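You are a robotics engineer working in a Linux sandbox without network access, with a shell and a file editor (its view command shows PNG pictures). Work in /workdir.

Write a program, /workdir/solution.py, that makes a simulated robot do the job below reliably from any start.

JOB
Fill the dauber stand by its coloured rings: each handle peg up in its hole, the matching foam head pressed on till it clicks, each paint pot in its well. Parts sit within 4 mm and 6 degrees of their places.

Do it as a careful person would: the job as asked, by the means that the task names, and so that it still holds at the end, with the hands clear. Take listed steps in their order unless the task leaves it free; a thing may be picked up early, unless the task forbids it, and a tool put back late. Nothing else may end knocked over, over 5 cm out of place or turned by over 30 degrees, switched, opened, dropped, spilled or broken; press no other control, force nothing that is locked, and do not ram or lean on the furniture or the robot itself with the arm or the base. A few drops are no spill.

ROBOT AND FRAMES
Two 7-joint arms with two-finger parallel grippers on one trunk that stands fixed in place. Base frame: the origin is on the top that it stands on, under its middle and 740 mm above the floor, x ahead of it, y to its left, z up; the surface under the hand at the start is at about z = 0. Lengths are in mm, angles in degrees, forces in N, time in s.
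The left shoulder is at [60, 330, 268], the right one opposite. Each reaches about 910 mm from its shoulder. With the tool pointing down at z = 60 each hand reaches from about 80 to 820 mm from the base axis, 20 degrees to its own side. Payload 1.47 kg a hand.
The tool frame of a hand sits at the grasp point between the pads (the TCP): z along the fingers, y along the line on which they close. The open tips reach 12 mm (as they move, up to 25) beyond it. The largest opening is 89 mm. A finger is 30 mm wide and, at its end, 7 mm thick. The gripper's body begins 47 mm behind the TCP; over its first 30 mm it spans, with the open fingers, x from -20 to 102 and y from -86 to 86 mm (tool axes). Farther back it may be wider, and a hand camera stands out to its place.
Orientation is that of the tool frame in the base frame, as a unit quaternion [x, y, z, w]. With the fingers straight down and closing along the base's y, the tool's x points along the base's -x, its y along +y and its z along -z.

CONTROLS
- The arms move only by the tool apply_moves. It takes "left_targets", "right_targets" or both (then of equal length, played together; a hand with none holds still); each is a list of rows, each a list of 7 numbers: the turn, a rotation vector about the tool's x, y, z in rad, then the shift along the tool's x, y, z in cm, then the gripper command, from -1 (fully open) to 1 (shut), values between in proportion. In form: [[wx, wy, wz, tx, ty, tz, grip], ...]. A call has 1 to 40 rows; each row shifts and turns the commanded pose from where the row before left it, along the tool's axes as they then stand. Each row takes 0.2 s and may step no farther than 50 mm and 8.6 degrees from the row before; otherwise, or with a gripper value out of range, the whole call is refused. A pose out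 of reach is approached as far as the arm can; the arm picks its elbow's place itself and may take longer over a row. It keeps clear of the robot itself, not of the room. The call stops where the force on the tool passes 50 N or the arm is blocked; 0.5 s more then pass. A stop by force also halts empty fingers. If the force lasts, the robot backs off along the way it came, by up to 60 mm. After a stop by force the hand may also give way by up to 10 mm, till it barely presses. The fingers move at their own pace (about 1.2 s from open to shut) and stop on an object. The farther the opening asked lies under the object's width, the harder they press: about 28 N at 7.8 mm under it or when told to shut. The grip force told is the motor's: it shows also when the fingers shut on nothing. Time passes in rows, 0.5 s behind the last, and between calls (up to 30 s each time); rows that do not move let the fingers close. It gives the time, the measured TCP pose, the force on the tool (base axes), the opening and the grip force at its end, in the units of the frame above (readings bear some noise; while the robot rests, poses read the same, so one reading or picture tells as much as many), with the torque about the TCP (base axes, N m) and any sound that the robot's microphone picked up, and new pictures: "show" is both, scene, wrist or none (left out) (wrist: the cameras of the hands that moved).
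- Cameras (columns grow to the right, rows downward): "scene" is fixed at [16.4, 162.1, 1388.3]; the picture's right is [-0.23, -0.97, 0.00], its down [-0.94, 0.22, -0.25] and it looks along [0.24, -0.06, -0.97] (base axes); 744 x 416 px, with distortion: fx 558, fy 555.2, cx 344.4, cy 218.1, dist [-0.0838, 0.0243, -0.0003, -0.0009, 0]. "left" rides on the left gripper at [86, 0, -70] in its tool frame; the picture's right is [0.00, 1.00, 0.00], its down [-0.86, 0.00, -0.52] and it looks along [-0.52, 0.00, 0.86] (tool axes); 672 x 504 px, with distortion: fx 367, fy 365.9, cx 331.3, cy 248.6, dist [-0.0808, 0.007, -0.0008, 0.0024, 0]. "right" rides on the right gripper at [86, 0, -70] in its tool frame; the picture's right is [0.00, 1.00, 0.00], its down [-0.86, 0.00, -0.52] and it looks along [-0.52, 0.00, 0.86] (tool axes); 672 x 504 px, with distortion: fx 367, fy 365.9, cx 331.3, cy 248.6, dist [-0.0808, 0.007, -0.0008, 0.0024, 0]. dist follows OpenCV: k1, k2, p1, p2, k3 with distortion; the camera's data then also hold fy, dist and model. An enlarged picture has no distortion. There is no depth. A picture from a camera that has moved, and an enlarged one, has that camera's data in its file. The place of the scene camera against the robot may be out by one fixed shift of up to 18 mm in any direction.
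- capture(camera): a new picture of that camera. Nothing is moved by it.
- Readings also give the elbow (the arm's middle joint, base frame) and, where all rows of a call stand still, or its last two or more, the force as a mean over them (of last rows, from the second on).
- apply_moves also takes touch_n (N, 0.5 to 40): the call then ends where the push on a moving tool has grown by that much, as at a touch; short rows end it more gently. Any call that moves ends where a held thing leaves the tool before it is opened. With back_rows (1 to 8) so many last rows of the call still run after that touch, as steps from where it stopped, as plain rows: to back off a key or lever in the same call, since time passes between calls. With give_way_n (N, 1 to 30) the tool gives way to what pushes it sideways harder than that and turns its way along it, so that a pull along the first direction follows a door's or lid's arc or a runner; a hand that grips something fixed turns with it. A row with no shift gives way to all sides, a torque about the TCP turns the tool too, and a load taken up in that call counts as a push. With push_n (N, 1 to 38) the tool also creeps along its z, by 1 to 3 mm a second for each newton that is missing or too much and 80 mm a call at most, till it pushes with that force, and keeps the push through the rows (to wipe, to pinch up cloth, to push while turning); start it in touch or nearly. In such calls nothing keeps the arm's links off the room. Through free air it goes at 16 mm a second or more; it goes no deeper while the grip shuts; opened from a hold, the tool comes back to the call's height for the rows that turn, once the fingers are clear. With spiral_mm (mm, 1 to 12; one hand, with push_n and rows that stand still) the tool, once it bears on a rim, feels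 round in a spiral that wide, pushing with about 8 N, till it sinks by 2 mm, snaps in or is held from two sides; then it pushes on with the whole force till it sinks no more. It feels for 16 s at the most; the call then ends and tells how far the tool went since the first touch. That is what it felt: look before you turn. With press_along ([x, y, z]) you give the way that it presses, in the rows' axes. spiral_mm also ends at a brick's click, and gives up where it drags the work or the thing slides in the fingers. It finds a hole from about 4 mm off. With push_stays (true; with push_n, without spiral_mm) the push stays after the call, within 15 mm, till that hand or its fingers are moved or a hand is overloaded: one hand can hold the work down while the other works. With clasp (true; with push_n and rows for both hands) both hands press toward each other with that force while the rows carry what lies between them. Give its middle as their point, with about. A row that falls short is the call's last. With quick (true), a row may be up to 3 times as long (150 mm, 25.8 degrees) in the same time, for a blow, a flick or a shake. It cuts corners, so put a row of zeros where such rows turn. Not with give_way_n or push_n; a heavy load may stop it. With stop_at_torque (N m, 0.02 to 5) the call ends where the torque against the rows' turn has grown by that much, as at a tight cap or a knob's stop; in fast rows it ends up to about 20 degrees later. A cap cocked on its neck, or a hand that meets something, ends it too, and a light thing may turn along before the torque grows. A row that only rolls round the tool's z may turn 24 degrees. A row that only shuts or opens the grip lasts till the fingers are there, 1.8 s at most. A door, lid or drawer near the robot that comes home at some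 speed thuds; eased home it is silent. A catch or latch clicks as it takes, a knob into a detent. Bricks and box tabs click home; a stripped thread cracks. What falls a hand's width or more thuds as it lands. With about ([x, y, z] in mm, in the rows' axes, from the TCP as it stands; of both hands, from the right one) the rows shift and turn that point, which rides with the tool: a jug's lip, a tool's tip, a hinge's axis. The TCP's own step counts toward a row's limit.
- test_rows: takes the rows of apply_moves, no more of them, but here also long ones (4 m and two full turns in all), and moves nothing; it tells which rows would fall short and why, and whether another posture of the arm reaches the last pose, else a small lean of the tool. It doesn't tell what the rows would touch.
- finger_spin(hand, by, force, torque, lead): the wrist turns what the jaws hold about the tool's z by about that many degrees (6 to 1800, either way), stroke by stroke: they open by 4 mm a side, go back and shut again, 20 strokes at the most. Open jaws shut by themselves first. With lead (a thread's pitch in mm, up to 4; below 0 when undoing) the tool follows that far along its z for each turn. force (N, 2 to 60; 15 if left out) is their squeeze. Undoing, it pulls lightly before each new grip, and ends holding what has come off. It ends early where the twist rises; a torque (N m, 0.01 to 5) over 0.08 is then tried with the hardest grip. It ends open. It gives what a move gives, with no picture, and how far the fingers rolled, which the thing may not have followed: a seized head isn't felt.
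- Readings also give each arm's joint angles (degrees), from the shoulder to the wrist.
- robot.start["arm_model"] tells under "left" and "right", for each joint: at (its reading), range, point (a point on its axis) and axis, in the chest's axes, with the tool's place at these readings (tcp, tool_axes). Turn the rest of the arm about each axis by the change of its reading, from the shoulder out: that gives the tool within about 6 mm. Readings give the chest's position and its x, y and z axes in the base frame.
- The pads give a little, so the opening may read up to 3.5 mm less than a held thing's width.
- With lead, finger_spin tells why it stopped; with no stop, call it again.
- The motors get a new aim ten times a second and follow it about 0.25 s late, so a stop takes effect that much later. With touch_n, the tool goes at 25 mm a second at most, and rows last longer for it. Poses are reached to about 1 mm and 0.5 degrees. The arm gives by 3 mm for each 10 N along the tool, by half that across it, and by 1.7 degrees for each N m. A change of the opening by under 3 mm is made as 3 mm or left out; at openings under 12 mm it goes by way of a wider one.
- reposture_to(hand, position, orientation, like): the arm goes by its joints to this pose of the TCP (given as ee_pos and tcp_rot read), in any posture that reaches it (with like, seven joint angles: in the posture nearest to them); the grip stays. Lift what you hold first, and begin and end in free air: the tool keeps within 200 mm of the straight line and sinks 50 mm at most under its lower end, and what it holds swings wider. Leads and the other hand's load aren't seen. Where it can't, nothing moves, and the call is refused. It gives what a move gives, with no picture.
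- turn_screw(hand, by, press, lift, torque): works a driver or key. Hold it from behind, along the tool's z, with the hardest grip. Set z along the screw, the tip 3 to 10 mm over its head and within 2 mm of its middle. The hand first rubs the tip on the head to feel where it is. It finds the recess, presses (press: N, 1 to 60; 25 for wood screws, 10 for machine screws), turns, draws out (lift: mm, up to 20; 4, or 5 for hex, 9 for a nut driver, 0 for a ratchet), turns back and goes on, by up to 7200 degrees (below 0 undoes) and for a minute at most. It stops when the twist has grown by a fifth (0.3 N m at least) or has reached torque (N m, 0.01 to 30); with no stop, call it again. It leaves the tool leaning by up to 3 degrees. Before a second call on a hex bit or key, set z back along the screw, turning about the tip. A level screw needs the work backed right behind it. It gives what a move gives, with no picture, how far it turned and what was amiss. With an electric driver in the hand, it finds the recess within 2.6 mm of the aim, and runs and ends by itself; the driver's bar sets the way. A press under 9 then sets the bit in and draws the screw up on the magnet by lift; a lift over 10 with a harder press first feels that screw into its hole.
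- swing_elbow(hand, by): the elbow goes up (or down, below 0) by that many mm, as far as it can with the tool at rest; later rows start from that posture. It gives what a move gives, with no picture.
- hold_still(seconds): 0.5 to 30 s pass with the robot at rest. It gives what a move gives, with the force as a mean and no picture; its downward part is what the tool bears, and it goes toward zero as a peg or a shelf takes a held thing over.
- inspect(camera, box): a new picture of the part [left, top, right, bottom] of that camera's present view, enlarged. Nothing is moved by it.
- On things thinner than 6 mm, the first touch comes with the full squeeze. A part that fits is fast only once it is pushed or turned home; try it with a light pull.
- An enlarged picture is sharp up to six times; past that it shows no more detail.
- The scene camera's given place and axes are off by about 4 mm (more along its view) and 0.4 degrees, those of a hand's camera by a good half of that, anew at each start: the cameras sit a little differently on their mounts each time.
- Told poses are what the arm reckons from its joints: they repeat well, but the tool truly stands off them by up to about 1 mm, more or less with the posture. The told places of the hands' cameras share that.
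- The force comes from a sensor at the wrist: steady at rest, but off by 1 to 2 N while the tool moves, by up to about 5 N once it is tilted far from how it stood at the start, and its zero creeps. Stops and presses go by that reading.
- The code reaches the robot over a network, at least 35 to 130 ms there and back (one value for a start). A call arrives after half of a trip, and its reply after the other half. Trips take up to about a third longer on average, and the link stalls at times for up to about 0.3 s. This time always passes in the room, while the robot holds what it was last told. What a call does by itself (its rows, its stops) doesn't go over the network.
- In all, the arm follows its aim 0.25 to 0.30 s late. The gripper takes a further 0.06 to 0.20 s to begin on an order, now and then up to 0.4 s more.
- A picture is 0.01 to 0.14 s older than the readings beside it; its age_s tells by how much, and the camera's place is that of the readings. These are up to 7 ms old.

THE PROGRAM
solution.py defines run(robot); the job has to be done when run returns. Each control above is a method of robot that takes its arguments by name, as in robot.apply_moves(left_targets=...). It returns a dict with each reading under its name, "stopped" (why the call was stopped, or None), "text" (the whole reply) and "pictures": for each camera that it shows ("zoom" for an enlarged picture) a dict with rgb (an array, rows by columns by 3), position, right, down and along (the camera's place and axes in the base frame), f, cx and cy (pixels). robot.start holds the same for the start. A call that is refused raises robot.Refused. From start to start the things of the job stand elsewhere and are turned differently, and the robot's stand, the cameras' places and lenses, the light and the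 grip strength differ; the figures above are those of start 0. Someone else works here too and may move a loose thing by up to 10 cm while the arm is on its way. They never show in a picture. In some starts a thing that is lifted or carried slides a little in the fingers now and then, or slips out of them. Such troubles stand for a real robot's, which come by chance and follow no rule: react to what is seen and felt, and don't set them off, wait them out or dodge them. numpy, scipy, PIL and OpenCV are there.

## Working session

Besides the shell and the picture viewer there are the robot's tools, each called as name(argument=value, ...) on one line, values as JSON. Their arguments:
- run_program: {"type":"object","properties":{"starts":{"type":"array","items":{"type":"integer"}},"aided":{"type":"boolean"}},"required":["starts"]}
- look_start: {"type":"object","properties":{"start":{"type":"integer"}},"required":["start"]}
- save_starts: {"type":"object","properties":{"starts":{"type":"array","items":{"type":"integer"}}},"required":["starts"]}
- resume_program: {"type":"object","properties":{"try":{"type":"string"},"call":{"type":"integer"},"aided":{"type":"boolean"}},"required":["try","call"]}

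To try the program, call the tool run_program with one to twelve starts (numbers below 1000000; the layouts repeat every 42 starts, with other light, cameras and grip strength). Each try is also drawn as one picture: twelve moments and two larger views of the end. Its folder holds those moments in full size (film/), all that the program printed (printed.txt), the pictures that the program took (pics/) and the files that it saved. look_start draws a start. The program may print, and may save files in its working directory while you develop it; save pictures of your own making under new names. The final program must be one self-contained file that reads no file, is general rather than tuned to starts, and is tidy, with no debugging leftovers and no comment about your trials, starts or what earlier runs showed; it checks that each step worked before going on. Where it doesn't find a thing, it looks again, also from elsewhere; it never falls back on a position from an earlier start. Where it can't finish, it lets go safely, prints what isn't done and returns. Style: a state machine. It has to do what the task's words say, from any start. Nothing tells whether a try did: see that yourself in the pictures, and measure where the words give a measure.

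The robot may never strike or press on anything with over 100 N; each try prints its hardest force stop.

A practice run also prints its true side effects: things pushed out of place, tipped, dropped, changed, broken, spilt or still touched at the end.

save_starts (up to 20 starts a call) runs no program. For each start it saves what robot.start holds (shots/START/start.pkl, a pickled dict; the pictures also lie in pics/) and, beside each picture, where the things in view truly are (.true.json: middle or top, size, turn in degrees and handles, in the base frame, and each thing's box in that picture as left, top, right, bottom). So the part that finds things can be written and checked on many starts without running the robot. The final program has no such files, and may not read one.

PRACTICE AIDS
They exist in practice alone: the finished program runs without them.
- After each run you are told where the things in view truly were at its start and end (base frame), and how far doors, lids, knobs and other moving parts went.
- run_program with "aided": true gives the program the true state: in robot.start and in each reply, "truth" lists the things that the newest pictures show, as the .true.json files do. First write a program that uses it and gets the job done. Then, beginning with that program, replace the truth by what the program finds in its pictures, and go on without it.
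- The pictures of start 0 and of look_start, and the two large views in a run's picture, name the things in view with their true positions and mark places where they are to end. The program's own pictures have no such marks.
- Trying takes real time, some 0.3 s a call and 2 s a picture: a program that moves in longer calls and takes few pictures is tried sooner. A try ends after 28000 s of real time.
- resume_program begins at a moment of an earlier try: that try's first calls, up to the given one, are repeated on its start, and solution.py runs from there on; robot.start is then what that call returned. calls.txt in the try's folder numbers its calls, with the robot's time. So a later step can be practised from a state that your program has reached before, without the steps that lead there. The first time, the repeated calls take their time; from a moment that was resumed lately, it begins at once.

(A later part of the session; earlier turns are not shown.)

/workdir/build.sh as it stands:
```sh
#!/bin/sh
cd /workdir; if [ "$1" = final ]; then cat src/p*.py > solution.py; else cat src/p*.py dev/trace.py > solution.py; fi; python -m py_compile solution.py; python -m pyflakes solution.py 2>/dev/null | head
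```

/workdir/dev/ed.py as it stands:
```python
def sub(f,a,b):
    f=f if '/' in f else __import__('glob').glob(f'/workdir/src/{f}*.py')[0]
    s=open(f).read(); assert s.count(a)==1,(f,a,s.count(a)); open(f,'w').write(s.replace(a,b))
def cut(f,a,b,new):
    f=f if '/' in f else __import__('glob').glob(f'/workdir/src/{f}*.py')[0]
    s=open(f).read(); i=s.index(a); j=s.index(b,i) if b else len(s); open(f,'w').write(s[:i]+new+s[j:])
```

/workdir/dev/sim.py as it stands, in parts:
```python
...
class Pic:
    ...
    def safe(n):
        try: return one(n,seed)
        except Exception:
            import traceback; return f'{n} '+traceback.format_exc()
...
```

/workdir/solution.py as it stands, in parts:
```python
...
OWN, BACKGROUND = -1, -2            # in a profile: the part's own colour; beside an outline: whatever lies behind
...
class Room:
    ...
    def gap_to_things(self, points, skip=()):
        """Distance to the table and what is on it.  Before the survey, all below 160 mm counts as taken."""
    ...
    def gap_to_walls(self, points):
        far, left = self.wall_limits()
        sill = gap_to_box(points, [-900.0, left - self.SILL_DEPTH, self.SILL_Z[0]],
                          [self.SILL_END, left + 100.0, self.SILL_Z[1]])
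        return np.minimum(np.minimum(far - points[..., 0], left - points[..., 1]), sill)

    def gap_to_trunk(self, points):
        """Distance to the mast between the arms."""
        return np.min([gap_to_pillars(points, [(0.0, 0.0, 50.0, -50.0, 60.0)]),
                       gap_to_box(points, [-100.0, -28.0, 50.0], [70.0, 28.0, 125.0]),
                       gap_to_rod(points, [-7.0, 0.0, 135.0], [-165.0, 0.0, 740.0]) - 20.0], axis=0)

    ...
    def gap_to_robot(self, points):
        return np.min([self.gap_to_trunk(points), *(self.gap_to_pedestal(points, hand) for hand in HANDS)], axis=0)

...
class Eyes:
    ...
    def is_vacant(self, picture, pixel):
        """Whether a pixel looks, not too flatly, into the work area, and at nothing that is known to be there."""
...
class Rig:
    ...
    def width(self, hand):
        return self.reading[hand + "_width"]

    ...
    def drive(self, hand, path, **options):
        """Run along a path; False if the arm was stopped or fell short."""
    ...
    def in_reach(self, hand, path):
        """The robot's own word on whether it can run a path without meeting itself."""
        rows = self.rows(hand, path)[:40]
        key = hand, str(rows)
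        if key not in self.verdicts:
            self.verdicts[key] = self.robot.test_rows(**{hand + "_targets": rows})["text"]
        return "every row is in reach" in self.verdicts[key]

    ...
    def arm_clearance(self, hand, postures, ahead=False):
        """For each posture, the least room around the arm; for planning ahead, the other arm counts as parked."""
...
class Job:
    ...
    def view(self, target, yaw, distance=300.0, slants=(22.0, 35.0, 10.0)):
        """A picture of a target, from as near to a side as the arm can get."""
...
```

```bash
cd /workdir && cat src/p6_job.py
```

```text
# ---------------------------------------------------------------------------------------- the job

class State(Enum):
    SURVEY = auto()         # find the stand and the board
    SWEEP = auto()          # calibrate the cameras on the stand's rings, and look for the parts
    CHOOSE = auto()         # the next part: handles, then heads, then pots
    SEARCH = auto()         # look for a missing part from more sides
    APPROACH = auto()       # hover at the part and measure it
    GRASP = auto()
    CARRY = auto()
    ALIGN = auto()          # measure the part in the hand against its place
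    INSERT = auto()
    SET_DOWN = auto()       # on a free spot, to take the part anew
    RELEASE = auto()        # let go and see that the part stays
    RECOVER = auto()
    GIVE_UP = auto()        # put down a part that can be brought nowhere
    INSPECT = auto()        # look over the filled stand
    FINISH = auto()
    DONE = auto()


class Job:
    SETBACKS = 8                # after so many, a part is given up
    TURNS = 14                  # and after so many turns
    OVERSHOOT = 16.0            # how far past its place a part is lowered, should it not bear before
    FEELERS = np.vstack([np.zeros(3), 1.15 * circle(6), [[2.4, 0.0, 0.0], [-2.4, 0.0, 0.0]]])
    PARKED_HEADING = {"left": -15.0, "right": 40.0}     # a shoulder then shows the other hand its narrow side
    SURVEY_Y = {"right": (-220.0, -100.0, -340.0), "left": (220.0, 100.0, 160.0)}

    def __init__(self, robot):
        self.rig = Rig(robot)
        self.room = self.rig.room
        self.room.parts = {(kind, colour): Part(kind, colour) for kind in KINDS for colour in range(len(COLOURS))}
        self.eyes = Eyes(self.room)
        self.planner = Planner(self.rig, self.eyes)
        self.hand, self.parked = "right", set()
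        self.pictures = []                      # of the survey and the sweep
        self.surveyed = False
        self.inspections = 0
        self.setbacks, self.turns = Counter(), Counter()    # by part; under None, of the survey
        self.failures = defaultdict(Counter)                # by part: the errands, hands and pitches that failed
        self.part = self.plan = self.way = None
        self.held = None                        # the part's pose in the tool's frame, while it is held
        self.retries = self.misfits = 0         # since the part was gripped: all setbacks, and those at its place

    def run(self):
        state = State.SURVEY
        while state is not State.DONE:
            state = self.step(state)

    def step(self, state):
        try:
            return getattr(self, state.name.lower())()
        except (Setback, ValueError) as setback:    # a ValueError comes from a fit that has too little to go by
            print(f"{state.name.lower()}: {setback}")
            return State.DONE if state is State.FINISH else State.RECOVER

    # -- looking and making room

    def look(self):
        hand, rig = self.hand, self.rig
        data = rig.photograph(hand)
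        return Picture(data, self.eyes.cameras[hand], rig.measured(hand).p, rig.width(hand))

    def view(self, target, yaw, distance=300.0, slants=(22.0, 35.0, 10.0)):
        """A picture of a target, from as near to a side as the arm can get."""
        mount, poses, penalties = self.eyes.cameras[self.hand].mount, [], []
        if self.held is None:
            self.rig.opening[self.hand] = FULL_OPENING
        for rank, slant in enumerate(slants):
            for aside in (0, 20, -20, 40, -40, 70, -70, 110, -110, 180):
                R = tool_axes(yaw + aside, slant - Camera.TILT)
                poses.append(Pose(target - R @ (mount.p + distance * mount.R[:, 2]), R))
                penalties.append(0.25 * abs(aside) + 3.0 * rank)
        self.rig.go_to_any(self.hand, poses, penalties)
        return self.look()

    def views(self, targets, distance=300.0):
        """Pictures of those (target, yaw) that can be had, each by the hand on its side."""
        for target, yaw in targets:
            try:
                self.use(self.hands_for(target)[0])
                yield self.view(target, yaw, distance)
            except Setback as setback:
                print(f"a view is left out: {setback}")

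    def vantages(self, hand):
        """Targets that cover a hand's half of the table: its end of the board, and the strip by the robot."""
        side = 1.0 if hand == "left" else -1.0
        end = np.append(self.room.board.xy + [0.0, side * 300.0], 30.0)
        return [(end, 180.0), (end, 180.0 - side * 110.0), (np.array([80.0, side * 140.0, 30.0]), 180.0)]

    def hands_for(self, point):
        """Both hands, the one that suits a point better first."""
        y = point[1] + (70.0 if self.hand == "left" else -70.0)
        return HANDS if y > 0 else HANDS[::-1]

    def park(self, hand):
        rig, (_, wall) = self.rig, self.room.wall_limits()
        ys = (wall - 165.0, wall - 215.0) if hand == "left" else (-720.0, -560.0)
        poses = [Pose(np.array([x, y, 320.0]), tool_axes(yaw)) for y in ys for x in (330.0, 380.0)
                 for yaw in range(0, 360, 45)]
        rig.opening[hand] = FULL_OPENING
        rig.go_to_any(hand, poses, 4.0 * (np.arange(len(poses)) // 8))
        rig.turn_shoulder(hand, self.PARKED_HEADING[hand])
        rig.parking[hand] = rig.joints(hand)
        self.parked.add(hand)

    def use(self, hand):
        other = HANDS[hand == "left"]
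        if other not in self.parked:
            self.park(other)
        self.parked.discard(hand)
        self.hand = hand

    # -- getting to know the table

    def survey(self):
        """Each hand looks down from high above its half; the right one then makes room for the left."""
        self.pictures = []
        for hand in HANDS[::-1]:
            if hand == "left" or self.setbacks[None]:
                self.use(hand)
            y = self.SURVEY_Y[hand][self.setbacks[None] % 3]
            self.rig.go_to_any(hand, [Pose(np.array([400.0, y + aside, z]), tool_axes(180.0, -14.0))
                                      for aside in (0.0, -50.0, -100.0, -150.0, -200.0) for z in (350.0, 320.0)])
            self.pictures.append(self.look())
            self.pictures[-1].balance_on_wood()
        if not self.eyes.find_stand(self.pictures):
            raise Setback("the stand is not in view")
        self.eyes.find_board(self.pictures)
        return State.SWEEP

    def sweep(self):
        for hand, yaws in (("left", (180.0, 110.0, 40.0)), ("right", (180.0, 250.0, 320.0))):
            self.use(hand)
            middle = np.append(self.room.stand.xy, 40.0)
            pictures = [self.view(middle, yaw, 290.0, (20.0, 28.0)) for yaw in yaws]
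            if not (self.eyes.find_stand(pictures) and self.eyes.calibrate(self.eyes.cameras[hand], pictures)):
                raise Setback("the views of the stand's rings don't agree")
            self.pictures += [*pictures, *self.views(self.vantages(hand))]
            self.eyes.find_board(self.pictures)
        self.eyes.scan(self.pictures)
        self.pictures, self.surveyed = [], True
        return State.CHOOSE

    def is_due(self, part):
        """Whether a part is still to be placed and can be."""
        if part.placed or self.setbacks[part] >= self.SETBACKS or self.turns[part] >= self.TURNS:
            return False
        return part.kind != "head" or self.room.parts["handle", part.colour].placed

    def choose(self):
        due = [part for part in self.room.parts.values() if self.is_due(part)]
        if not due:
            self.part = None
            return State.INSPECT

        def rank(part):
            setbacks = self.setbacks[part]
            turn_of_kind = KINDS.index(part.kind) + len(KINDS) * (setbacks >= self.SETBACKS // 2)
            if not part.score:      # a part whose place is unknown could be in the way of any other
                return (-1 if setbacks < 2 else turn_of_kind), setbacks, 0, 0.0
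            distance = math.dist(part.middle, self.rig.aim[self.hand].p)
            return turn_of_kind, setbacks, self.hands_for(part.middle)[0] != self.hand, distance

        self.part, self.plan = min(due, key=rank), None
        self.turns[self.part] += 1
        return State.APPROACH if self.part.score else State.SEARCH

    def search(self):
        """Look where the part was last, then all over the table, from other sides each time."""
        part, turn_by = self.part, 75.0 * (self.turns[self.part] - 1)
        targets = [] if part.pose is None else [(np.append(part.middle[:2], 30.0), yaw) for yaw in (180.0, 70.0, 290.0)]
        for hand in (self.hand, HANDS[self.hand == "left"]):
            side = 1.0 if hand == "left" else -1.0
            spots = ((90.0, 110.0), (90.0, 380.0), (-110.0, 380.0), (-170.0, 130.0))
            targets += [(np.append(self.room.board.xy + [x, side * y], 30.0), 200.0) for x, y in spots]
            targets += [(np.array([60.0, side * y, 30.0]), 200.0) for y in (130.0, 480.0)]
        for picture in self.views([(target, yaw + turn_by) for target, yaw in targets], 260.0):
            self.eyes.review(picture)
            if part.sure or self.is_home(part, picture, Eyes.SURE - Eyes.SECOND_VIEW):
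                break
        if not part.score:
            raise Setback(f"the {part.name} is nowhere to be seen")
        return State.CHOOSE

    def is_home(self, part, picture, least):
        """Whether a picture shows a part in its place; a head counts only once it has clicked."""
        find, share = self.eyes.at_home(part, picture)
        if share > 0.4 and find.score >= least and (part.kind != "head" or part.clicked):
            part.adopt(find, [])
            part.placed = True
        return part.placed

    # -- one part

    def approach(self):
        part, rig = self.part, self.rig
        plan = self.plan = self.planner.plan(part, self.hands_for(part.middle), self.failures[part])
        self.use(plan.hand)
        rig.opening[self.hand] = plan.grip.wide
        way = rig.travel(self.hand, self.planner.pick_ways(part, plan))
        planned_at, planned_for, picture = part.middle, part.axis, self.look()
        there = self.eyes.examine(part, picture)
        self.eyes.review(picture)
        if not there:
            print(f"the {part.name} is not where it was seen")
        if not there or angle_between(part.axis, planned_for) > 10.0:
            return State.CHOOSE
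        goals, hovers, _ = self.planner.grasps(part, plan)
        if not len(goals.p):
            return State.CHOOSE
        raised = (goals.p - part.middle)[:, 2] - (way.goal.p - planned_at)[2]
        same = np.argmin(np.linalg.norm(goals.R - way.goal.R, axis=(1, 2)) + 0.01 * np.abs(raised))
        goal, hover = select(goals, same), select(hovers, same)
        gaps = self.room.hand_clearance(between(hover, goal, 5), hand_balls(plan.grip.wide), [part])
        if math.dist(goal.p, way.goal.p) > 15.0 or gaps.min() < 0.5:
            return State.CHOOSE
        self.way = way._replace(goal=goal, hover=hover)
        return State.GRASP

    def holds(self):
        return self.plan.grip.least < self.rig.width(self.hand) < self.plan.grip.most

    def grasp(self):
        part, rig, hand, grip = self.part, self.rig, self.hand, self.plan.grip
        rig.must(rig.line(hand, self.way.hover), hand)
        reached = rig.line(hand, self.way.goal, touch_n=6.0)
        if reached:
            rig.grip(hand, grip.tight)
        if not (reached and self.holds()):
            rig.grip(hand, grip.wide)
            rig.line(hand, self.way.hover)
            part.views = []
            raise Setback(f"the fingers {'missed' if reached else 'met something above'} the {part.name}")
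        gripped = relative(rig.measured(hand), part.pose)
        R = frame_around(gripped.R[:, 2] * [1.0, 0.0, 1.0])     # the pads centre the part and set it straight
        self.note_held(Pose(placed(gripped, grip.height * UP) * [1.0, 0.0, 1.0] - grip.height * R[:, 2], R))
        if part.profile == "handle in socket":
            self.room.sockets.append(part.pose.p[:2])
        part.profile, part.pillars, part.views = part.kind, [], []
        self.retries = self.misfits = 0
        for errand in Errand:
            del self.failures[part][errand]
        rig.must(rig.line(hand, self.way.hover, 20.0), hand)
        return State.CARRY

    def note_held(self, held):
        self.held = held
        self.rig.load[self.hand] = None if held is None else np.array(
            [[*placed(held, height * UP), radius] for height, radius in self.part.balls()])

    def carry(self):
        if not self.holds():
            raise Setback(f"the {self.part.name} has slipped out")
        self.way = self.rig.travel(self.hand, self.planner.place_ways(self.part, self.plan, self.held))
        return State.ALIGN

    def align(self):
        part, rig, hand, errand = self.part, self.rig, self.hand, self.plan.errand
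        floor = joined(self.way.goal, self.held)
        floor = placed(floor, part.solid.middle) - part.solid.rest_height(floor.R[:, 2]) * UP
        for _ in range(3):
            picture = self.look()
            if not self.holds():
                raise Setback(f"the {part.name} has slipped out")
            find = self.eyes.in_hand(part, picture, self.held, rig.width(hand))
            if find.score >= Eyes.LIKELY:
                self.note_held(find.pose)
            now = joined(picture.tool, self.held)
            if errand is Errand.HOME:
                picture.cover(placed(now, part.solid.rim_points))
                if not self.sees_place(picture):
                    return self.find_stand_again()
                floor = self.eyes.home_of(part).p
            R = picture.tool.R if errand.tilt else righting(now.R[:, 2]) @ picture.tool.R
            goal = self.planner.setting(part, self.held, R, floor)
            hover = Pose(goal.p + SEATINGS[part.kind].hover * UP, R)
            off = math.dist(hover.p, picture.tool.p)
            if off > 25.0:
                raise Setback(f"the {part.name} is far from where it was brought")
            self.way = self.way._replace(goal=goal, hover=hover)
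            if off < 4.0:
                break
            rig.must(rig.line(hand, hover), hand)
        into_socket = part.kind == "handle" and errand is Errand.STANDING
        return State.INSERT if errand is Errand.HOME or into_socket else State.SET_DOWN

    def sees_place(self, picture):
        """Measure the stand, and for a head its peg; False if they aren't about where they were."""
        if not self.eyes.track_stand(picture):
            return False
        if self.part.kind == "head":
            handle = self.room.parts["handle", self.part.colour]
            find, _ = self.eyes.at_home(handle, picture)
            if find.score >= Eyes.POSSIBLE:
                handle.put(find.pose)
        return True

    def find_stand_again(self):
        picture = self.view(np.append(self.room.stand.xy, 40.0), yaw_of(self.rig.aim[self.hand].R), 340.0)
        self.eyes.find_stand([picture])
        raise Setback("the stand was not where it had been")

    def lower(self, aside, push):
        """Lower the held part till it bears, and tell how far it then is above where it should rest."""
        goal = self.way.goal
        self.rig.line(self.hand, Pose(goal.p + aside - self.OVERSHOOT * UP, goal.R), 3.0, touch_n=push)
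        return self.rig.measured(self.hand).p[2] - goal.p[2]

    def insert(self):
        """Lower the part till it is home; where it meets a rim, lift it and try a little to each side."""
        part, rig, hand, goal, seating = self.part, self.rig, self.hand, self.way.goal, SEATINGS[self.part.kind]
        rig.heard.clear()
        for aside in (1.0 + 0.5 * self.misfits) * self.FEELERS @ about_z(yaw_of(goal.R)).T:
            rig.sink_to(hand, Pose(goal.p + aside + (seating.depth + 4.0) * UP, goal.R))
            short = self.lower(aside, seating.push)
            bears = 3.0 - self.OVERSHOOT < short < seating.depth + 5.0
            is_in = bears and short < min(seating.depth / 2, 7.0)
            if part.kind == "head":
                if is_in and not rig.heard_click():
                    self.lower(aside, 1.8 * seating.push)
                is_in = part.clicked = rig.heard_click()
            if is_in:
                return State.RELEASE
            if not (bears and self.holds()):
                break
        self.misfits += 1
        rig.line(hand, self.way.hover, 15.0)
        raise Setback(f"the {part.name} did not go home; it stopped {short:.0f} mm above its place")

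    def set_down(self):
        short = self.lower(np.zeros(3), 4.0)
        if short > 12.0:
            self.rig.line(self.hand, self.way.hover, 15.0)
            raise Setback(f"something is under the {self.part.name}")
        return State.RELEASE

    def let_go(self):
        rig, hand = self.rig, self.hand
        self.part.put(joined(rig.measured(hand), self.held))
        rig.grip(hand, GRIPS[self.part.kind][0].wide)
        self.note_held(None)
        rig.must(rig.shift(hand, Rig.WITHDRAWAL * UP, 20.0), hand)

    def release(self):
        part = self.part
        self.let_go()
        errand, self.plan, picture = self.plan.errand, None, self.look()
        if errand is not Errand.HOME:
            if part.kind == "handle" and errand is Errand.STANDING:
                self.room.sockets = [xy for xy in self.room.sockets if math.dist(xy, part.pose.p[:2]) > SOCKET_RADIUS]
            self.eyes.examine(part, picture)
        elif not self.is_home(part, picture, Eyes.GONE):
            raise Setback(f"the {part.name} is not in its place")
        return State.CHOOSE

    def recover(self):
        """Count the setback, and take up the work at a step that fits how things now stand."""
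        self.setbacks[self.part] += 1
        if self.part is None:
            return State.SURVEY if not self.surveyed and self.setbacks[None] < 5 else State.FINISH
        if self.held is None:
            if self.plan is None:       # nothing could be done with the part as it was seen: look at it anew
                self.part.lose()
            else:
                self.failures[self.part].update([self.plan.errand, (self.plan.hand, self.plan.pitch)])
            return State.CHOOSE
        if not self.holds():
            below = joined(self.rig.measured(self.hand), self.held)
            self.part.put(Pose(np.append(below.p[:2], self.room.floor_at(below.p)), np.eye(3)))
            self.part.lose()
            self.note_held(None)
            return State.CHOOSE
        self.retries += 1
        if self.retries > 5:
            return State.GIVE_UP
        if self.plan.errand is Errand.HOME and self.retries > 2:
            self.plan = self.plan._replace(errand=Errand.STANDING)
            self.failures[self.part][self.plan.hand, self.plan.pitch] += 2
        return State.CARRY

    def give_up(self):
        """Put the held part down right where the hand is."""
        rig, hand = self.rig, self.hand
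        try:
            rig.shift(hand, -rig.aim[hand].p[2] * UP, touch_n=4.0)
        finally:
            self.let_go()
        return State.CHOOSE

    # -- the end

    def inspect(self):
        """See from two sides that all that was placed still is."""
        self.inspections += 1
        middle = np.append(self.room.stand.xy, 70.0)
        pictures = [self.view(middle, yaw, 300.0, (35.0, 22.0)) for yaw in (0.0, 120.0 if self.hand == "left" else 240.0)]
        if not any(self.eyes.track_stand(picture) for picture in pictures):
            self.eyes.find_stand(pictures)
        for part in self.room.parts.values():
            sightings = [self.eyes.at_home(part, picture) for picture in pictures] if part.placed else []
            if any(share > 0.6 for _, share in sightings) and all(find.score < Eyes.GONE for find, _ in sightings):
                print(f"the {part.name} is no longer in its place")
                part.lose()
        undone = any(self.is_due(part) for part in self.room.parts.values())
        return State.CHOOSE if undone and self.inspections < 3 else State.FINISH

    def finish(self):
        undone = [part.name for part in self.room.parts.values() if not part.placed]
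        print("Not done: " + ", ".join(undone) if undone else "The stand is filled.")
        self.park(self.hand)
        return State.DONE


def run(robot):
    Job(robot).run()
```

```bash
cd /workdir && rm -rf src_old6 && cp -r src src_old6 && cat > /tmp/e1.py <<'EOF'
from ed import sub
sub('p1', '''            (21, 20.3, OWN), (30.1, 20.3, OWN), (34.4, 18.2, OWN), (39.1, 14.5, OWN), (41.9, 9.3, OWN), (42.5, 0, OWN)],''' .replace('            (21','             (21'),
 '''             (21, 20.3, OWN), (30.1, 20.3, OWN), (34.4, 18.2, OWN), (39.1, 14.5, OWN), (41.9, 9.3, OWN),
             (42.5, 0, OWN)],''')
sub('p1', '''"""Log colour ratios, split into the share that light from the wood leaves as it is and the share that it adds to."""''',
 '''"""Log colour ratios, split into the share that light from the wood leaves alone and the share it adds to."""''')
sub('p2', '''        return (self.gap_to_things(rays, skip).min(axis=1) < -0.5) | (self.gap_to_robot(rays[:, 7::3]).min(axis=1) < 0.0)''',
 '''        behind_things = self.gap_to_things(rays, skip).min(axis=1) < -0.5
        return behind_things | (self.gap_to_robot(rays[:, 7::3]).min(axis=1) < 0.0)''')
sub('p3', '''# A telltale patch on a part: its material, its height on the axis, its least and most area, and its radius if it is round.''',
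 '''# A telltale patch on a part: its material, its height on the axis, its least and most area, and its radius if round.''')
sub('p3', '''            for pixel in islice((pixel for pixel in pixels if self.is_vacant(picture, pixel)), 10 if by_outline else 40):
''', '''            vacant = (pixel for pixel in pixels if self.is_vacant(picture, pixel))
            for pixel in islice(vacant, 10 if by_outline else 40):
''')
sub('p3', '''"""Measure a held part in the tool's frame, starting from where it was gripped; foam is squashed to the width."""''',
 '''"""Measure a held part in the tool's frame, from where it was gripped; foam is squashed to the width."""''')
sub('p4', '''        gaps = np.min([room.gap_to_things(centres) - 10.0, room.gap_to_trunk(centres), room.gap_to_walls(centres)], axis=0)''',
 '''        gaps = np.min([room.gap_to_things(centres) - 10.0, room.gap_to_trunk(centres), room.gap_to_walls(centres)],
                      axis=0)''')
sub('p4', '''"""Lift the hand slowly, its fingers as they are, from where no route can be foreseen; False if that isn't safe."""''',
 '''"""Lift the hand slowly, its fingers as they are, from where no route is found; False if that isn't safe."""''')
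sub('p4', '''                 and self.arm_clearance(hand, postures)[0] > 0.0 and self.in_reach(hand, path) and self.drive(hand, path))''',
 '''                 and self.arm_clearance(hand, postures)[0] > 0.0
                 and self.in_reach(hand, path) and self.drive(hand, path))''')
sub('p5', '''        penalties = 0.25 * np.maximum(0.0, 110.0 - gaps) + 0.02 * detours + (0.03 if part.tilt > 5.0 else 0.2) * off_centre''',
 '''        penalties = (0.25 * np.maximum(0.0, 110.0 - gaps) + 0.02 * detours
                     + (0.03 if part.tilt > 5.0 else 0.2) * off_centre)''')
sub('p5', '''"""The cheapest plan for the most direct errand; each failure of an errand, or a hand and pitch, adds to its cost."""''',
 '''"""The cheapest plan for the most direct errand; errands, hands and pitches that have failed cost more."""''')
sub('p6', '''        pictures = [self.view(middle, yaw, 300.0, (35.0, 22.0)) for yaw in (0.0, 120.0 if self.hand == "left" else 240.0)]''',
 '''        yaws = (0.0, 120.0 if self.hand == "left" else 240.0)
        pictures = [self.view(middle, yaw, 300.0, (35.0, 22.0)) for yaw in yaws]''')
EOF
PYTHONPATH=dev python /tmp/e1.py; awk 'length>120 {print FILENAME": "FNR": "length}' src/*.py; ./build.sh final; diff -r src src_old6 | grep -c '^<'; awk 'length>120' solution.py; python - <<'EOF'
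s=open('/workdir/solution.py').read()
import re
print([s[:m.start()].count('\n')+1 for m in re.finditer(r'\n\n\n\n',s)])
print([s[:m.start()].count('\n')+1 for m in re.finditer(r'[^\n]\n\n# -----',s)])
EOF
grep -n "open(\|pickle\|truth\|imwrite\|trace" solution.py
```

```text
19
[782, 1550]
[504, 1241]
```

```bash
cd /workdir && python - <<'EOF'
import glob
fs=sorted(glob.glob('src/p*.py'))
for i,f in enumerate(fs):
    s=open(f).read().strip('\n')+'\n'
    if i: s='\n\n'+s
    open(f,'w').write(s)
EOF
./build.sh final; python - <<'EOF'
s=open('/workdir/solution.py').read()
import re
print([s[:m.start()].count('\n')+1 for m in re.finditer(r'\n\n\n\n',s)])
print([s[:m.start()].count('\n')+1 for m in re.finditer(r'[^\n]\n\n# -----',s)])
EOF
wc -l solution.py; time (cd dev && OMP_NUM_THREADS=1 python sim.py 0 1 | tail -8); ./build.sh final; md5sum solution.py; ls
```

```text
[]
[]
2111 solution.py
0 t 405 rep 7 cpu 23 l12 l0 l0 l12 l12 r0 r0 r0 r24 r24 r24 r24 r24 r18 l24
1 t 459 rep 8 cpu 28 l12 l0 l0 l0 l0 l12 l0 l24 r0 r24 r24 r24 r-62S r24 l18 l0S r18
e82809fc2f86406385ae27ecad3ed4bb  solution.py
__pycache__
build.sh
dev
pics
runs
shots
solution.py
src
src_old1
src_old2
src_old3
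src_old4
src_old5
src_old6
start0
survey.py
real	0m28.900s
user	0m50.446s
sys	0m1.036s
```

run_program(starts=[3024,3026,3028,3030,3037,3041])

```text
start 3024: the program ran to its end; ended at 572 s after 438 calls; force stops 0; side effects: none; picture: runs/033_start3024/film.png
truly, at the start (base frame, mm): white dauber handle middle [337.0, 298.0, 57.0], turned -90.0 degrees; white paint pot middle [344.0, -321.0, 32.0], turned 101.0 degrees; pink dauber handle middle [255.0, 298.0, 57.0], turned -90.0 degrees; pink paint pot middle [488.0, 209.0, 32.0], turned 148.0 degrees; purple dauber handle middle [337.0, 374.0, 57.0], turned -90.0 degrees; purple paint pot middle [409.0, -41.0, 32.0], turned -35.0 degrees; red dauber handle middle [255.0, 450.0, 57.0], turned -90.0 degrees; red paint pot middle [392.0, 402.0, 32.0], turned 179.0 degrees; green dauber handle middle [255.0, 374.0, 57.0], turned -90.0 degrees; green paint pot middle [461.0, -178.0, 32.0], turned 162.0 degrees; white foam head middle [229.0, -316.0, 30.0], turned -81.0 degrees; pink foam head middle [337.0, -214.0, 30.0], turned -90.0 degrees; purple foam head middle [160.0, -196.0, 21.0], turned -32.0 degrees; red foam head middle [212.0, -82.0, 30.0], turned -170.0 degrees; green foam head middle [312.0, -118.0, 30.0], turned 2.0 degrees; dauber stand middle [318.0, 80.0, 29.0], turned -90.0 degrees
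truly, at the end (base frame, mm): white dauber handle middle [347.0, 208.0, 65.0], turned -104.0 degrees; white paint pot middle [293.0, 208.0, 38.0], turned 176.0 degrees; pink dauber handle middle [347.0, 144.0, 65.0], turned -60.0 degrees; pink paint pot middle [292.0, 144.0, 38.0], turned -107.0 degrees; purple dauber handle middle [347.0, 80.0, 65.0], turned -105.0 degrees; purple paint pot middle [292.0, 80.0, 38.0], turned 175.0 degrees; red dauber handle middle [347.0, 16.0, 65.0], turned -104.0 degrees; red paint pot middle [293.0, 16.0, 38.0], turned 104.0 degrees; green dauber handle middle [347.0, -48.0, 65.0], turned -75.0 degrees; green paint pot middle [292.0, -48.0, 38.0], turned -122.0 degrees; white foam head middle [347.0, 208.0, 124.0], turned -171.0 degrees; pink foam head middle [347.0, 144.0, 124.0], turned -15.0 degrees; purple foam head middle [347.0, 80.0, 124.0], turned 28.0 degrees; red foam head middle [347.0, 16.0, 124.0], turned -155.0 degrees; green foam head middle [347.0, -48.0, 124.0], turned -13.0 degrees; lilac t-shirt middle [165.0, -636.0, 32.0], its own corners (two of the hem, then the upper outer ends) [[119.0, -633.0, 2.0], [164.0, -650.0, 1.0], [214.0, -714.0, 1.0], [155.0, -529.0, 4.0]], the middle of its top edge [216.0, -610.0, 2.0], 21% lying open
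The stand is filled.

start 3026: the program ran to its end; ended at 640 s after 493 calls; force stops 0; side effects: none; picture: runs/033_start3026/film.png
truly, at the start (base frame, mm): white dauber handle middle [337.0, 198.0, 57.0], turned -90.0 degrees; white paint pot middle [358.0, -423.0, 32.0], turned 169.0 degrees; pink dauber handle middle [255.0, 198.0, 57.0], turned -90.0 degrees; pink paint pot middle [481.0, 182.0, 32.0], turned -141.0 degrees; purple dauber handle middle [337.0, 274.0, 57.0], turned -90.0 degrees; purple paint pot middle [390.0, -214.0, 32.0], turned 77.0 degrees; red dauber handle middle [255.0, 350.0, 57.0], turned -90.0 degrees; red paint pot middle [358.0, 361.0, 32.0], turned -133.0 degrees; green dauber handle middle [255.0, 274.0, 57.0], turned -90.0 degrees; green paint pot middle [456.0, -300.0, 32.0], turned -78.0 degrees; white foam head middle [270.0, -423.0, 30.0], turned 25.0 degrees; pink foam head middle [342.0, -299.0, 30.0], turned -117.0 degrees; purple foam head middle [255.0, -314.0, 30.0], turned -90.0 degrees; red foam head middle [224.0, -236.0, 30.0], turned -16.0 degrees; green foam head middle [337.0, -238.0, 30.0], turned -90.0 degrees; dauber stand middle [318.0, -20.0, 29.0], turned -90.0 degrees
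truly, at the end (base frame, mm): white paint pot middle [292.0, 109.0, 38.0], turned -86.0 degrees; pink dauber handle middle [347.0, 44.0, 65.0], turned -59.0 degrees; pink paint pot middle [292.0, 45.0, 38.0], turned -51.0 degrees; purple dauber handle middle [347.0, -20.0, 65.0], turned -89.0 degrees; purple paint pot middle [292.0, -19.0, 38.0], turned -88.0 degrees; red dauber handle middle [347.0, -84.0, 65.0], turned -96.0 degrees; red paint pot middle [292.0, -84.0, 38.0], turned -13.0 degrees; green paint pot middle [292.0, -148.0, 38.0], turned -3.0 degrees; white foam head middle [347.0, 108.0, 124.0], turned 144.0 degrees; pink foam head middle [347.0, 44.0, 124.0], turned -102.0 degrees; purple foam head middle [347.0, -20.0, 124.0], turned -30.0 degrees; red foam head middle [347.0, -84.0, 124.0], turned 28.0 degrees; green foam head middle [347.0, -148.0, 124.0], turned -76.0 degrees; lilac t-shirt middle [165.0, -736.0, 32.0], its own corners (two of the hem, then the upper outer ends) [[119.0, -733.0, 2.0], [165.0, -750.0, 1.0], [214.0, -814.0, 1.0], [155.0, -629.0, 4.0]], the middle of its top edge [216.0, -710.0, 2.0], 21% lying open
carry: the left arm was stopped on its way: stopped in row 10 (left hand): the held thing left the tool; the commanded pose is now the measured one
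carry: the left arm was stopped on its way: stopped in row 5 (left hand): the held thing left the tool; the commanded pose is now the measured one
The stand is filled.

start 3028: the program ran to its end; ended at 622 s after 506 calls; force stops 0; side effects: none; picture: runs/033_start3028/film.png
truly, at the start (base frame, mm): white dauber handle middle [337.0, 198.0, 57.0], turned -90.0 degrees; white paint pot middle [327.0, -376.0, 32.0], turned 140.0 degrees; pink dauber handle middle [255.0, 198.0, 57.0], turned -90.0 degrees; pink paint pot middle [408.0, 168.0, 32.0], turned 29.0 degrees; purple dauber handle middle [337.0, 274.0, 57.0], turned -90.0 degrees; purple paint pot middle [490.0, -143.0, 32.0], turned -112.0 degrees; red dauber handle middle [255.0, 350.0, 57.0], turned -90.0 degrees; red paint pot middle [349.0, 335.0, 32.0], turned 88.0 degrees; green dauber handle middle [255.0, 274.0, 57.0], turned -90.0 degrees; green paint pot middle [493.0, -296.0, 32.0], turned 119.0 degrees; white foam head middle [255.0, -390.0, 30.0], turned -90.0 degrees; pink foam head middle [337.0, -314.0, 30.0], turned -90.0 degrees; purple foam head middle [255.0, -314.0, 30.0], turned -90.0 degrees; red foam head middle [255.0, -238.0, 30.0], turned -90.0 degrees; green foam head middle [337.0, -238.0, 30.0], turned -90.0 degrees; dauber stand middle [318.0, -20.0, 29.0], turned -90.0 degrees
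truly, at the end (base frame, mm): white dauber handle middle [347.0, 108.0, 65.0], turned -105.0 degrees; white paint pot middle [292.0, 108.0, 38.0], turned -115.0 degrees; pink dauber handle middle [347.0, 44.0, 65.0], turned -60.0 degrees; pink paint pot middle [292.0, 45.0, 38.0], turned 103.0 degrees; purple dauber handle middle [347.0, -20.0, 65.0], turned -119.0 degrees; purple paint pot middle [292.0, -20.0, 38.0], turned -36.0 degrees; red dauber handle middle [347.0, -84.0, 65.0], turned -59.0 degrees; red paint pot middle [292.0, -84.0, 38.0], turned -1.0 degrees; green dauber handle middle [347.0, -148.0, 65.0], turned -4.0 degrees; green paint pot middle [292.0, -148.0, 38.0], turned -170.0 degrees; white foam head middle [347.0, 108.0, 124.0], turned 30.0 degrees; pink foam head middle [347.0, 44.0, 124.0], turned -60.0 degrees; purple foam head middle [347.0, -20.0, 124.0], turned -15.0 degrees; red foam head middle [347.0, -84.0, 124.0], turned -60.0 degrees; green foam head middle [347.0, -148.0, 124.0], turned -90.0 degrees; lilac t-shirt middle [165.0, -736.0, 32.0], its own corners (two of the hem, then the upper outer ends) [[119.0, -733.0, 2.0], [165.0, -750.0, 1.0], [214.0, -814.0, 1.0], [155.0, -629.0, 4.0]], the middle of its top edge [216.0, -710.0, 2.0], 21% lying open
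carry: the left arm was stopped on its way: stopped in row 11 (left hand): the held thing left the tool; the commanded pose is now the measured one
grasp: the fingers missed the green pot
the green pot is not where it was seen
The stand is filled.

start 3030: the program ran to its end; ended at 698 s after 525 calls; force stops 0; side effects: none; picture: runs/033_start3030/film.png
truly, at the start (base frame, mm): white dauber handle middle [337.0, 198.0, 57.0], turned -90.0 degrees; white paint pot middle [357.0, -425.0, 32.0], turned -121.0 degrees; pink dauber handle middle [255.0, 198.0, 57.0], turned -90.0 degrees; pink paint pot middle [423.0, 180.0, 32.0], turned 11.0 degrees; purple dauber handle middle [337.0, 274.0, 57.0], turned -90.0 degrees; purple paint pot middle [427.0, -178.0, 32.0], turned -16.0 degrees; red dauber handle middle [255.0, 350.0, 57.0], turned -90.0 degrees; red paint pot middle [332.0, 432.0, 17.0], turned -2.0 degrees; green dauber handle middle [255.0, 274.0, 57.0], turned -90.0 degrees; green paint pot middle [393.0, -339.0, 32.0], turned 167.0 degrees; white foam head middle [213.0, -465.0, 20.0], turned -172.0 degrees; pink foam head middle [330.0, -329.0, 30.0], turned 27.0 degrees; purple foam head middle [210.0, -322.0, 30.0], turned -45.0 degrees; red foam head middle [240.0, -228.0, 30.0], turned 35.0 degrees; green foam head middle [337.0, -238.0, 30.0], turned -90.0 degrees; dauber stand middle [318.0, -20.0, 29.0], turned -90.0 degrees
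truly, at the end (base frame, mm): white paint pot middle [292.0, 109.0, 38.0], turned -2.0 degrees; pink dauber handle middle [347.0, 44.0, 65.0], turned -59.0 degrees; pink paint pot middle [292.0, 45.0, 38.0], turned 116.0 degrees; purple dauber handle middle [347.0, -20.0, 65.0], turned -89.0 degrees; purple paint pot middle [292.0, -20.0, 38.0], turned 105.0 degrees; red dauber handle middle [347.0, -84.0, 65.0], turned -75.0 degrees; red paint pot middle [292.0, -84.0, 38.0], turned 161.0 degrees; green paint pot middle [292.0, -148.0, 38.0], turned -58.0 degrees; white foam head middle [347.0, 108.0, 124.0], turned -5.0 degrees; pink foam head middle [347.0, 44.0, 124.0], turned -4.0 degrees; purple foam head middle [347.0, -20.0, 124.0], turned 30.0 degrees; red foam head middle [347.0, -84.0, 124.0], turned 75.0 degrees; green foam head middle [347.0, -148.0, 124.0], turned -90.0 degrees; lilac t-shirt middle [165.0, -736.0, 32.0], its own corners (two of the hem, then the upper outer ends) [[119.0, -733.0, 2.0], [165.0, -750.0, 1.0], [214.0, -814.0, 1.0], [155.0, -629.0, 4.0]], the middle of its top edge [216.0, -710.0, 2.0], 21% lying open
the red head is not where it was seen
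The stand is filled.

start 3037: the program ran to its end; ended at 668 s after 514 calls; force stops 0; side effects: none; picture: runs/033_start3037/film.png
truly, at the start (base frame, mm): white dauber handle middle [337.0, 148.0, 57.0], turned -90.0 degrees; white paint pot middle [362.0, -523.0, 17.0], turned -178.0 degrees; pink dauber handle middle [255.0, 148.0, 57.0], turned -90.0 degrees; pink paint pot middle [495.0, 133.0, 32.0], turned -111.0 degrees; purple dauber handle middle [337.0, 224.0, 57.0], turned -90.0 degrees; purple paint pot middle [409.0, -233.0, 32.0], turned 61.0 degrees; red dauber handle middle [255.0, 300.0, 57.0], turned -90.0 degrees; red paint pot middle [389.0, 287.0, 32.0], turned 38.0 degrees; green dauber handle middle [255.0, 224.0, 57.0], turned -90.0 degrees; green paint pot middle [472.0, -316.0, 32.0], turned 26.0 degrees; white foam head middle [242.0, -474.0, 30.0], turned -160.0 degrees; pink foam head middle [347.0, -405.0, 30.0], turned 12.0 degrees; purple foam head middle [209.0, -347.0, 30.0], turned 172.0 degrees; red foam head middle [255.0, -288.0, 30.0], turned -90.0 degrees; green foam head middle [337.0, -288.0, 30.0], turned -90.0 degrees; dauber stand middle [318.0, -70.0, 29.0], turned -90.0 degrees
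truly, at the end (base frame, mm): white paint pot middle [292.0, 58.0, 38.0], turned -22.0 degrees; pink dauber handle middle [347.0, -6.0, 65.0], turned -150.0 degrees; pink paint pot middle [292.0, -6.0, 38.0], turned -23.0 degrees; purple dauber handle middle [347.0, -70.0, 65.0], turned -105.0 degrees; purple paint pot middle [292.0, -70.0, 38.0], turned -134.0 degrees; red dauber handle middle [347.0, -134.0, 65.0], turned -74.0 degrees; red paint pot middle [292.0, -133.0, 38.0], turned -38.0 degrees; green dauber handle middle [347.0, -198.0, 65.0], turned -59.0 degrees; green paint pot middle [293.0, -198.0, 38.0], turned 109.0 degrees; white foam head middle [347.0, 58.0, 124.0], turned -40.0 degrees; pink foam head middle [347.0, -6.0, 124.0], turned 57.0 degrees; purple foam head middle [347.0, -70.0, 124.0], turned -114.0 degrees; red foam head middle [347.0, -134.0, 124.0], turned -60.0 degrees; green foam head middle [347.0, -198.0, 124.0], turned -90.0 degrees; lilac t-shirt middle [165.0, -786.0, 32.0], its own corners (two of the hem, then the upper outer ends) [[119.0, -783.0, 2.0], [165.0, -800.0, 1.0], [214.0, -864.0, 1.0], [155.0, -679.0, 4.0]], the middle of its top edge [216.0, -760.0, 2.0], 21% lying open
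carry: the left arm was stopped on its way: stopped in row 18 (left hand): the held thing left the tool; the commanded pose is now the measured one
The stand is filled.

start 3041: the program ran to its end; ended at 643 s after 494 calls; force stops 0; side effects: none; picture: runs/033_start3041/film.png
truly, at the start (base frame, mm): white dauber handle middle [337.0, 98.0, 57.0], turned -90.0 degrees; white paint pot middle [370.0, -525.0, 32.0], turned 24.0 degrees; pink dauber handle middle [255.0, 98.0, 57.0], turned -90.0 degrees; pink paint pot middle [430.0, 35.0, 32.0], turned -141.0 degrees; purple dauber handle middle [337.0, 174.0, 57.0], turned -90.0 degrees; purple paint pot middle [418.0, -301.0, 32.0], turned -44.0 degrees; red dauber handle middle [255.0, 250.0, 57.0], turned -90.0 degrees; red paint pot middle [350.0, 248.0, 32.0], turned -23.0 degrees; green dauber handle middle [255.0, 174.0, 57.0], turned -90.0 degrees; green paint pot middle [507.0, -406.0, 32.0], turned -25.0 degrees; white foam head middle [227.0, -641.0, 20.0], turned 174.0 degrees; pink foam head middle [359.0, -426.0, 30.0], turned 51.0 degrees; purple foam head middle [266.0, -425.0, 30.0], turned -72.0 degrees; red foam head middle [255.0, -338.0, 30.0], turned -90.0 degrees; green foam head middle [337.0, -338.0, 30.0], turned -90.0 degrees; dauber stand middle [318.0, -120.0, 29.0], turned -90.0 degrees
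truly, at the end (base frame, mm): white dauber handle middle [347.0, 8.0, 65.0], turned -120.0 degrees; white paint pot middle [292.0, 8.0, 38.0], turned 159.0 degrees; pink dauber handle middle [347.0, -56.0, 65.0], turned -119.0 degrees; pink paint pot middle [292.0, -56.0, 38.0], turned -51.0 degrees; purple dauber handle middle [347.0, -120.0, 65.0], turned -90.0 degrees; purple paint pot middle [292.0, -120.0, 38.0], turned 76.0 degrees; red dauber handle middle [347.0, -184.0, 65.0], turned -74.0 degrees; red paint pot middle [292.0, -183.0, 38.0], turned -158.0 degrees; green dauber handle middle [347.0, -248.0, 65.0], turned -30.0 degrees; green paint pot middle [292.0, -248.0, 38.0], turned 111.0 degrees; white foam head middle [347.0, 8.0, 124.0], turned 120.0 degrees; pink foam head middle [347.0, -56.0, 124.0], turned 66.0 degrees; purple foam head middle [347.0, -120.0, 125.0], turned -102.0 degrees; red foam head middle [347.0, -184.0, 124.0], turned -45.0 degrees; green foam head middle [347.0, -248.0, 124.0], turned -90.0 degrees; lilac t-shirt middle [165.0, -836.0, 32.0], its own corners (two of the hem, then the upper outer ends) [[119.0, -833.0, 2.0], [165.0, -850.0, 1.0], [214.0, -914.0, 1.0], [155.0, -729.0, 4.0]], the middle of its top edge [216.0, -810.0, 2.0], 21% lying open
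a view is left out: no way for the left hand
The stand is filled.
```

View /workdir/runs/033_start3026/film.png

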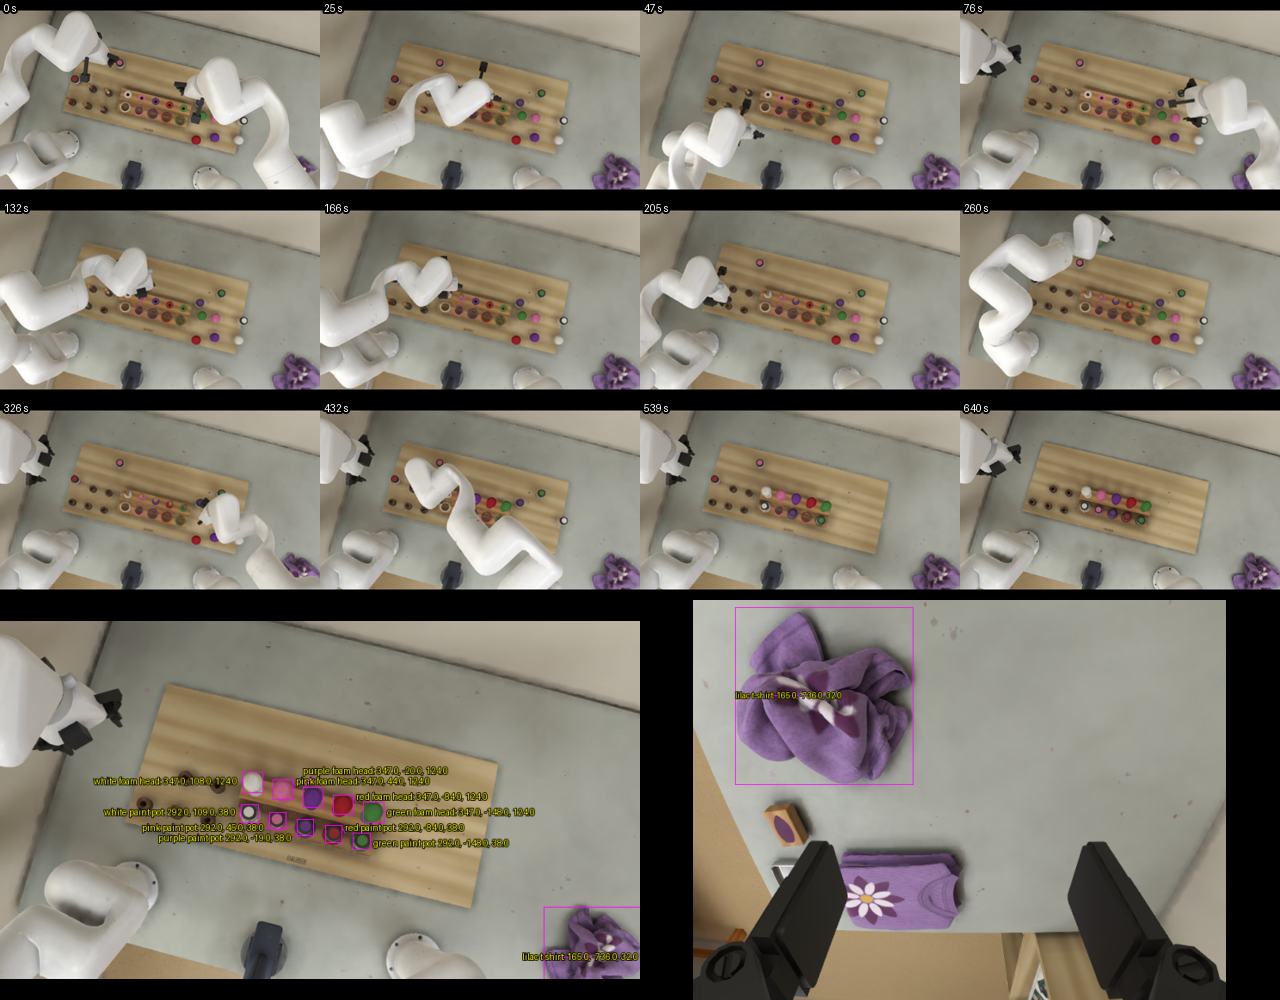

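```bash
cd /workdir && ls runs/033_start3026 runs/033_start3026/film && tail -5 runs/033_start3026/calls.txt && cat runs/033_start3026/printed.txt | cut -c1-300
```

```text
runs/033_start3026:
calls.txt
film
film.png
pics
printed.txt
solution.py

runs/033_start3026/film:
00_0s.png
01_25s.png
02_47s.png
03_76s.png
04_132s.png
05_166s.png
06_205s.png
07_260s.png
08_326s.png
09_432s.png
10_539s.png
11_640s.png
489 633.4 s apply_moves
490 634.2 s apply_moves
491 635.4 s test_rows
492 638.9 s apply_moves
493 639.9 s reposture_to
carry: the left arm was stopped on its way: stopped in row 10 (left hand): the held thing left the tool; the commanded pose is now the measured one
carry: the left arm was stopped on its way: stopped in row 5 (left hand): the held thing left the tool; the commanded pose is now the measured one
The stand is filled.
```

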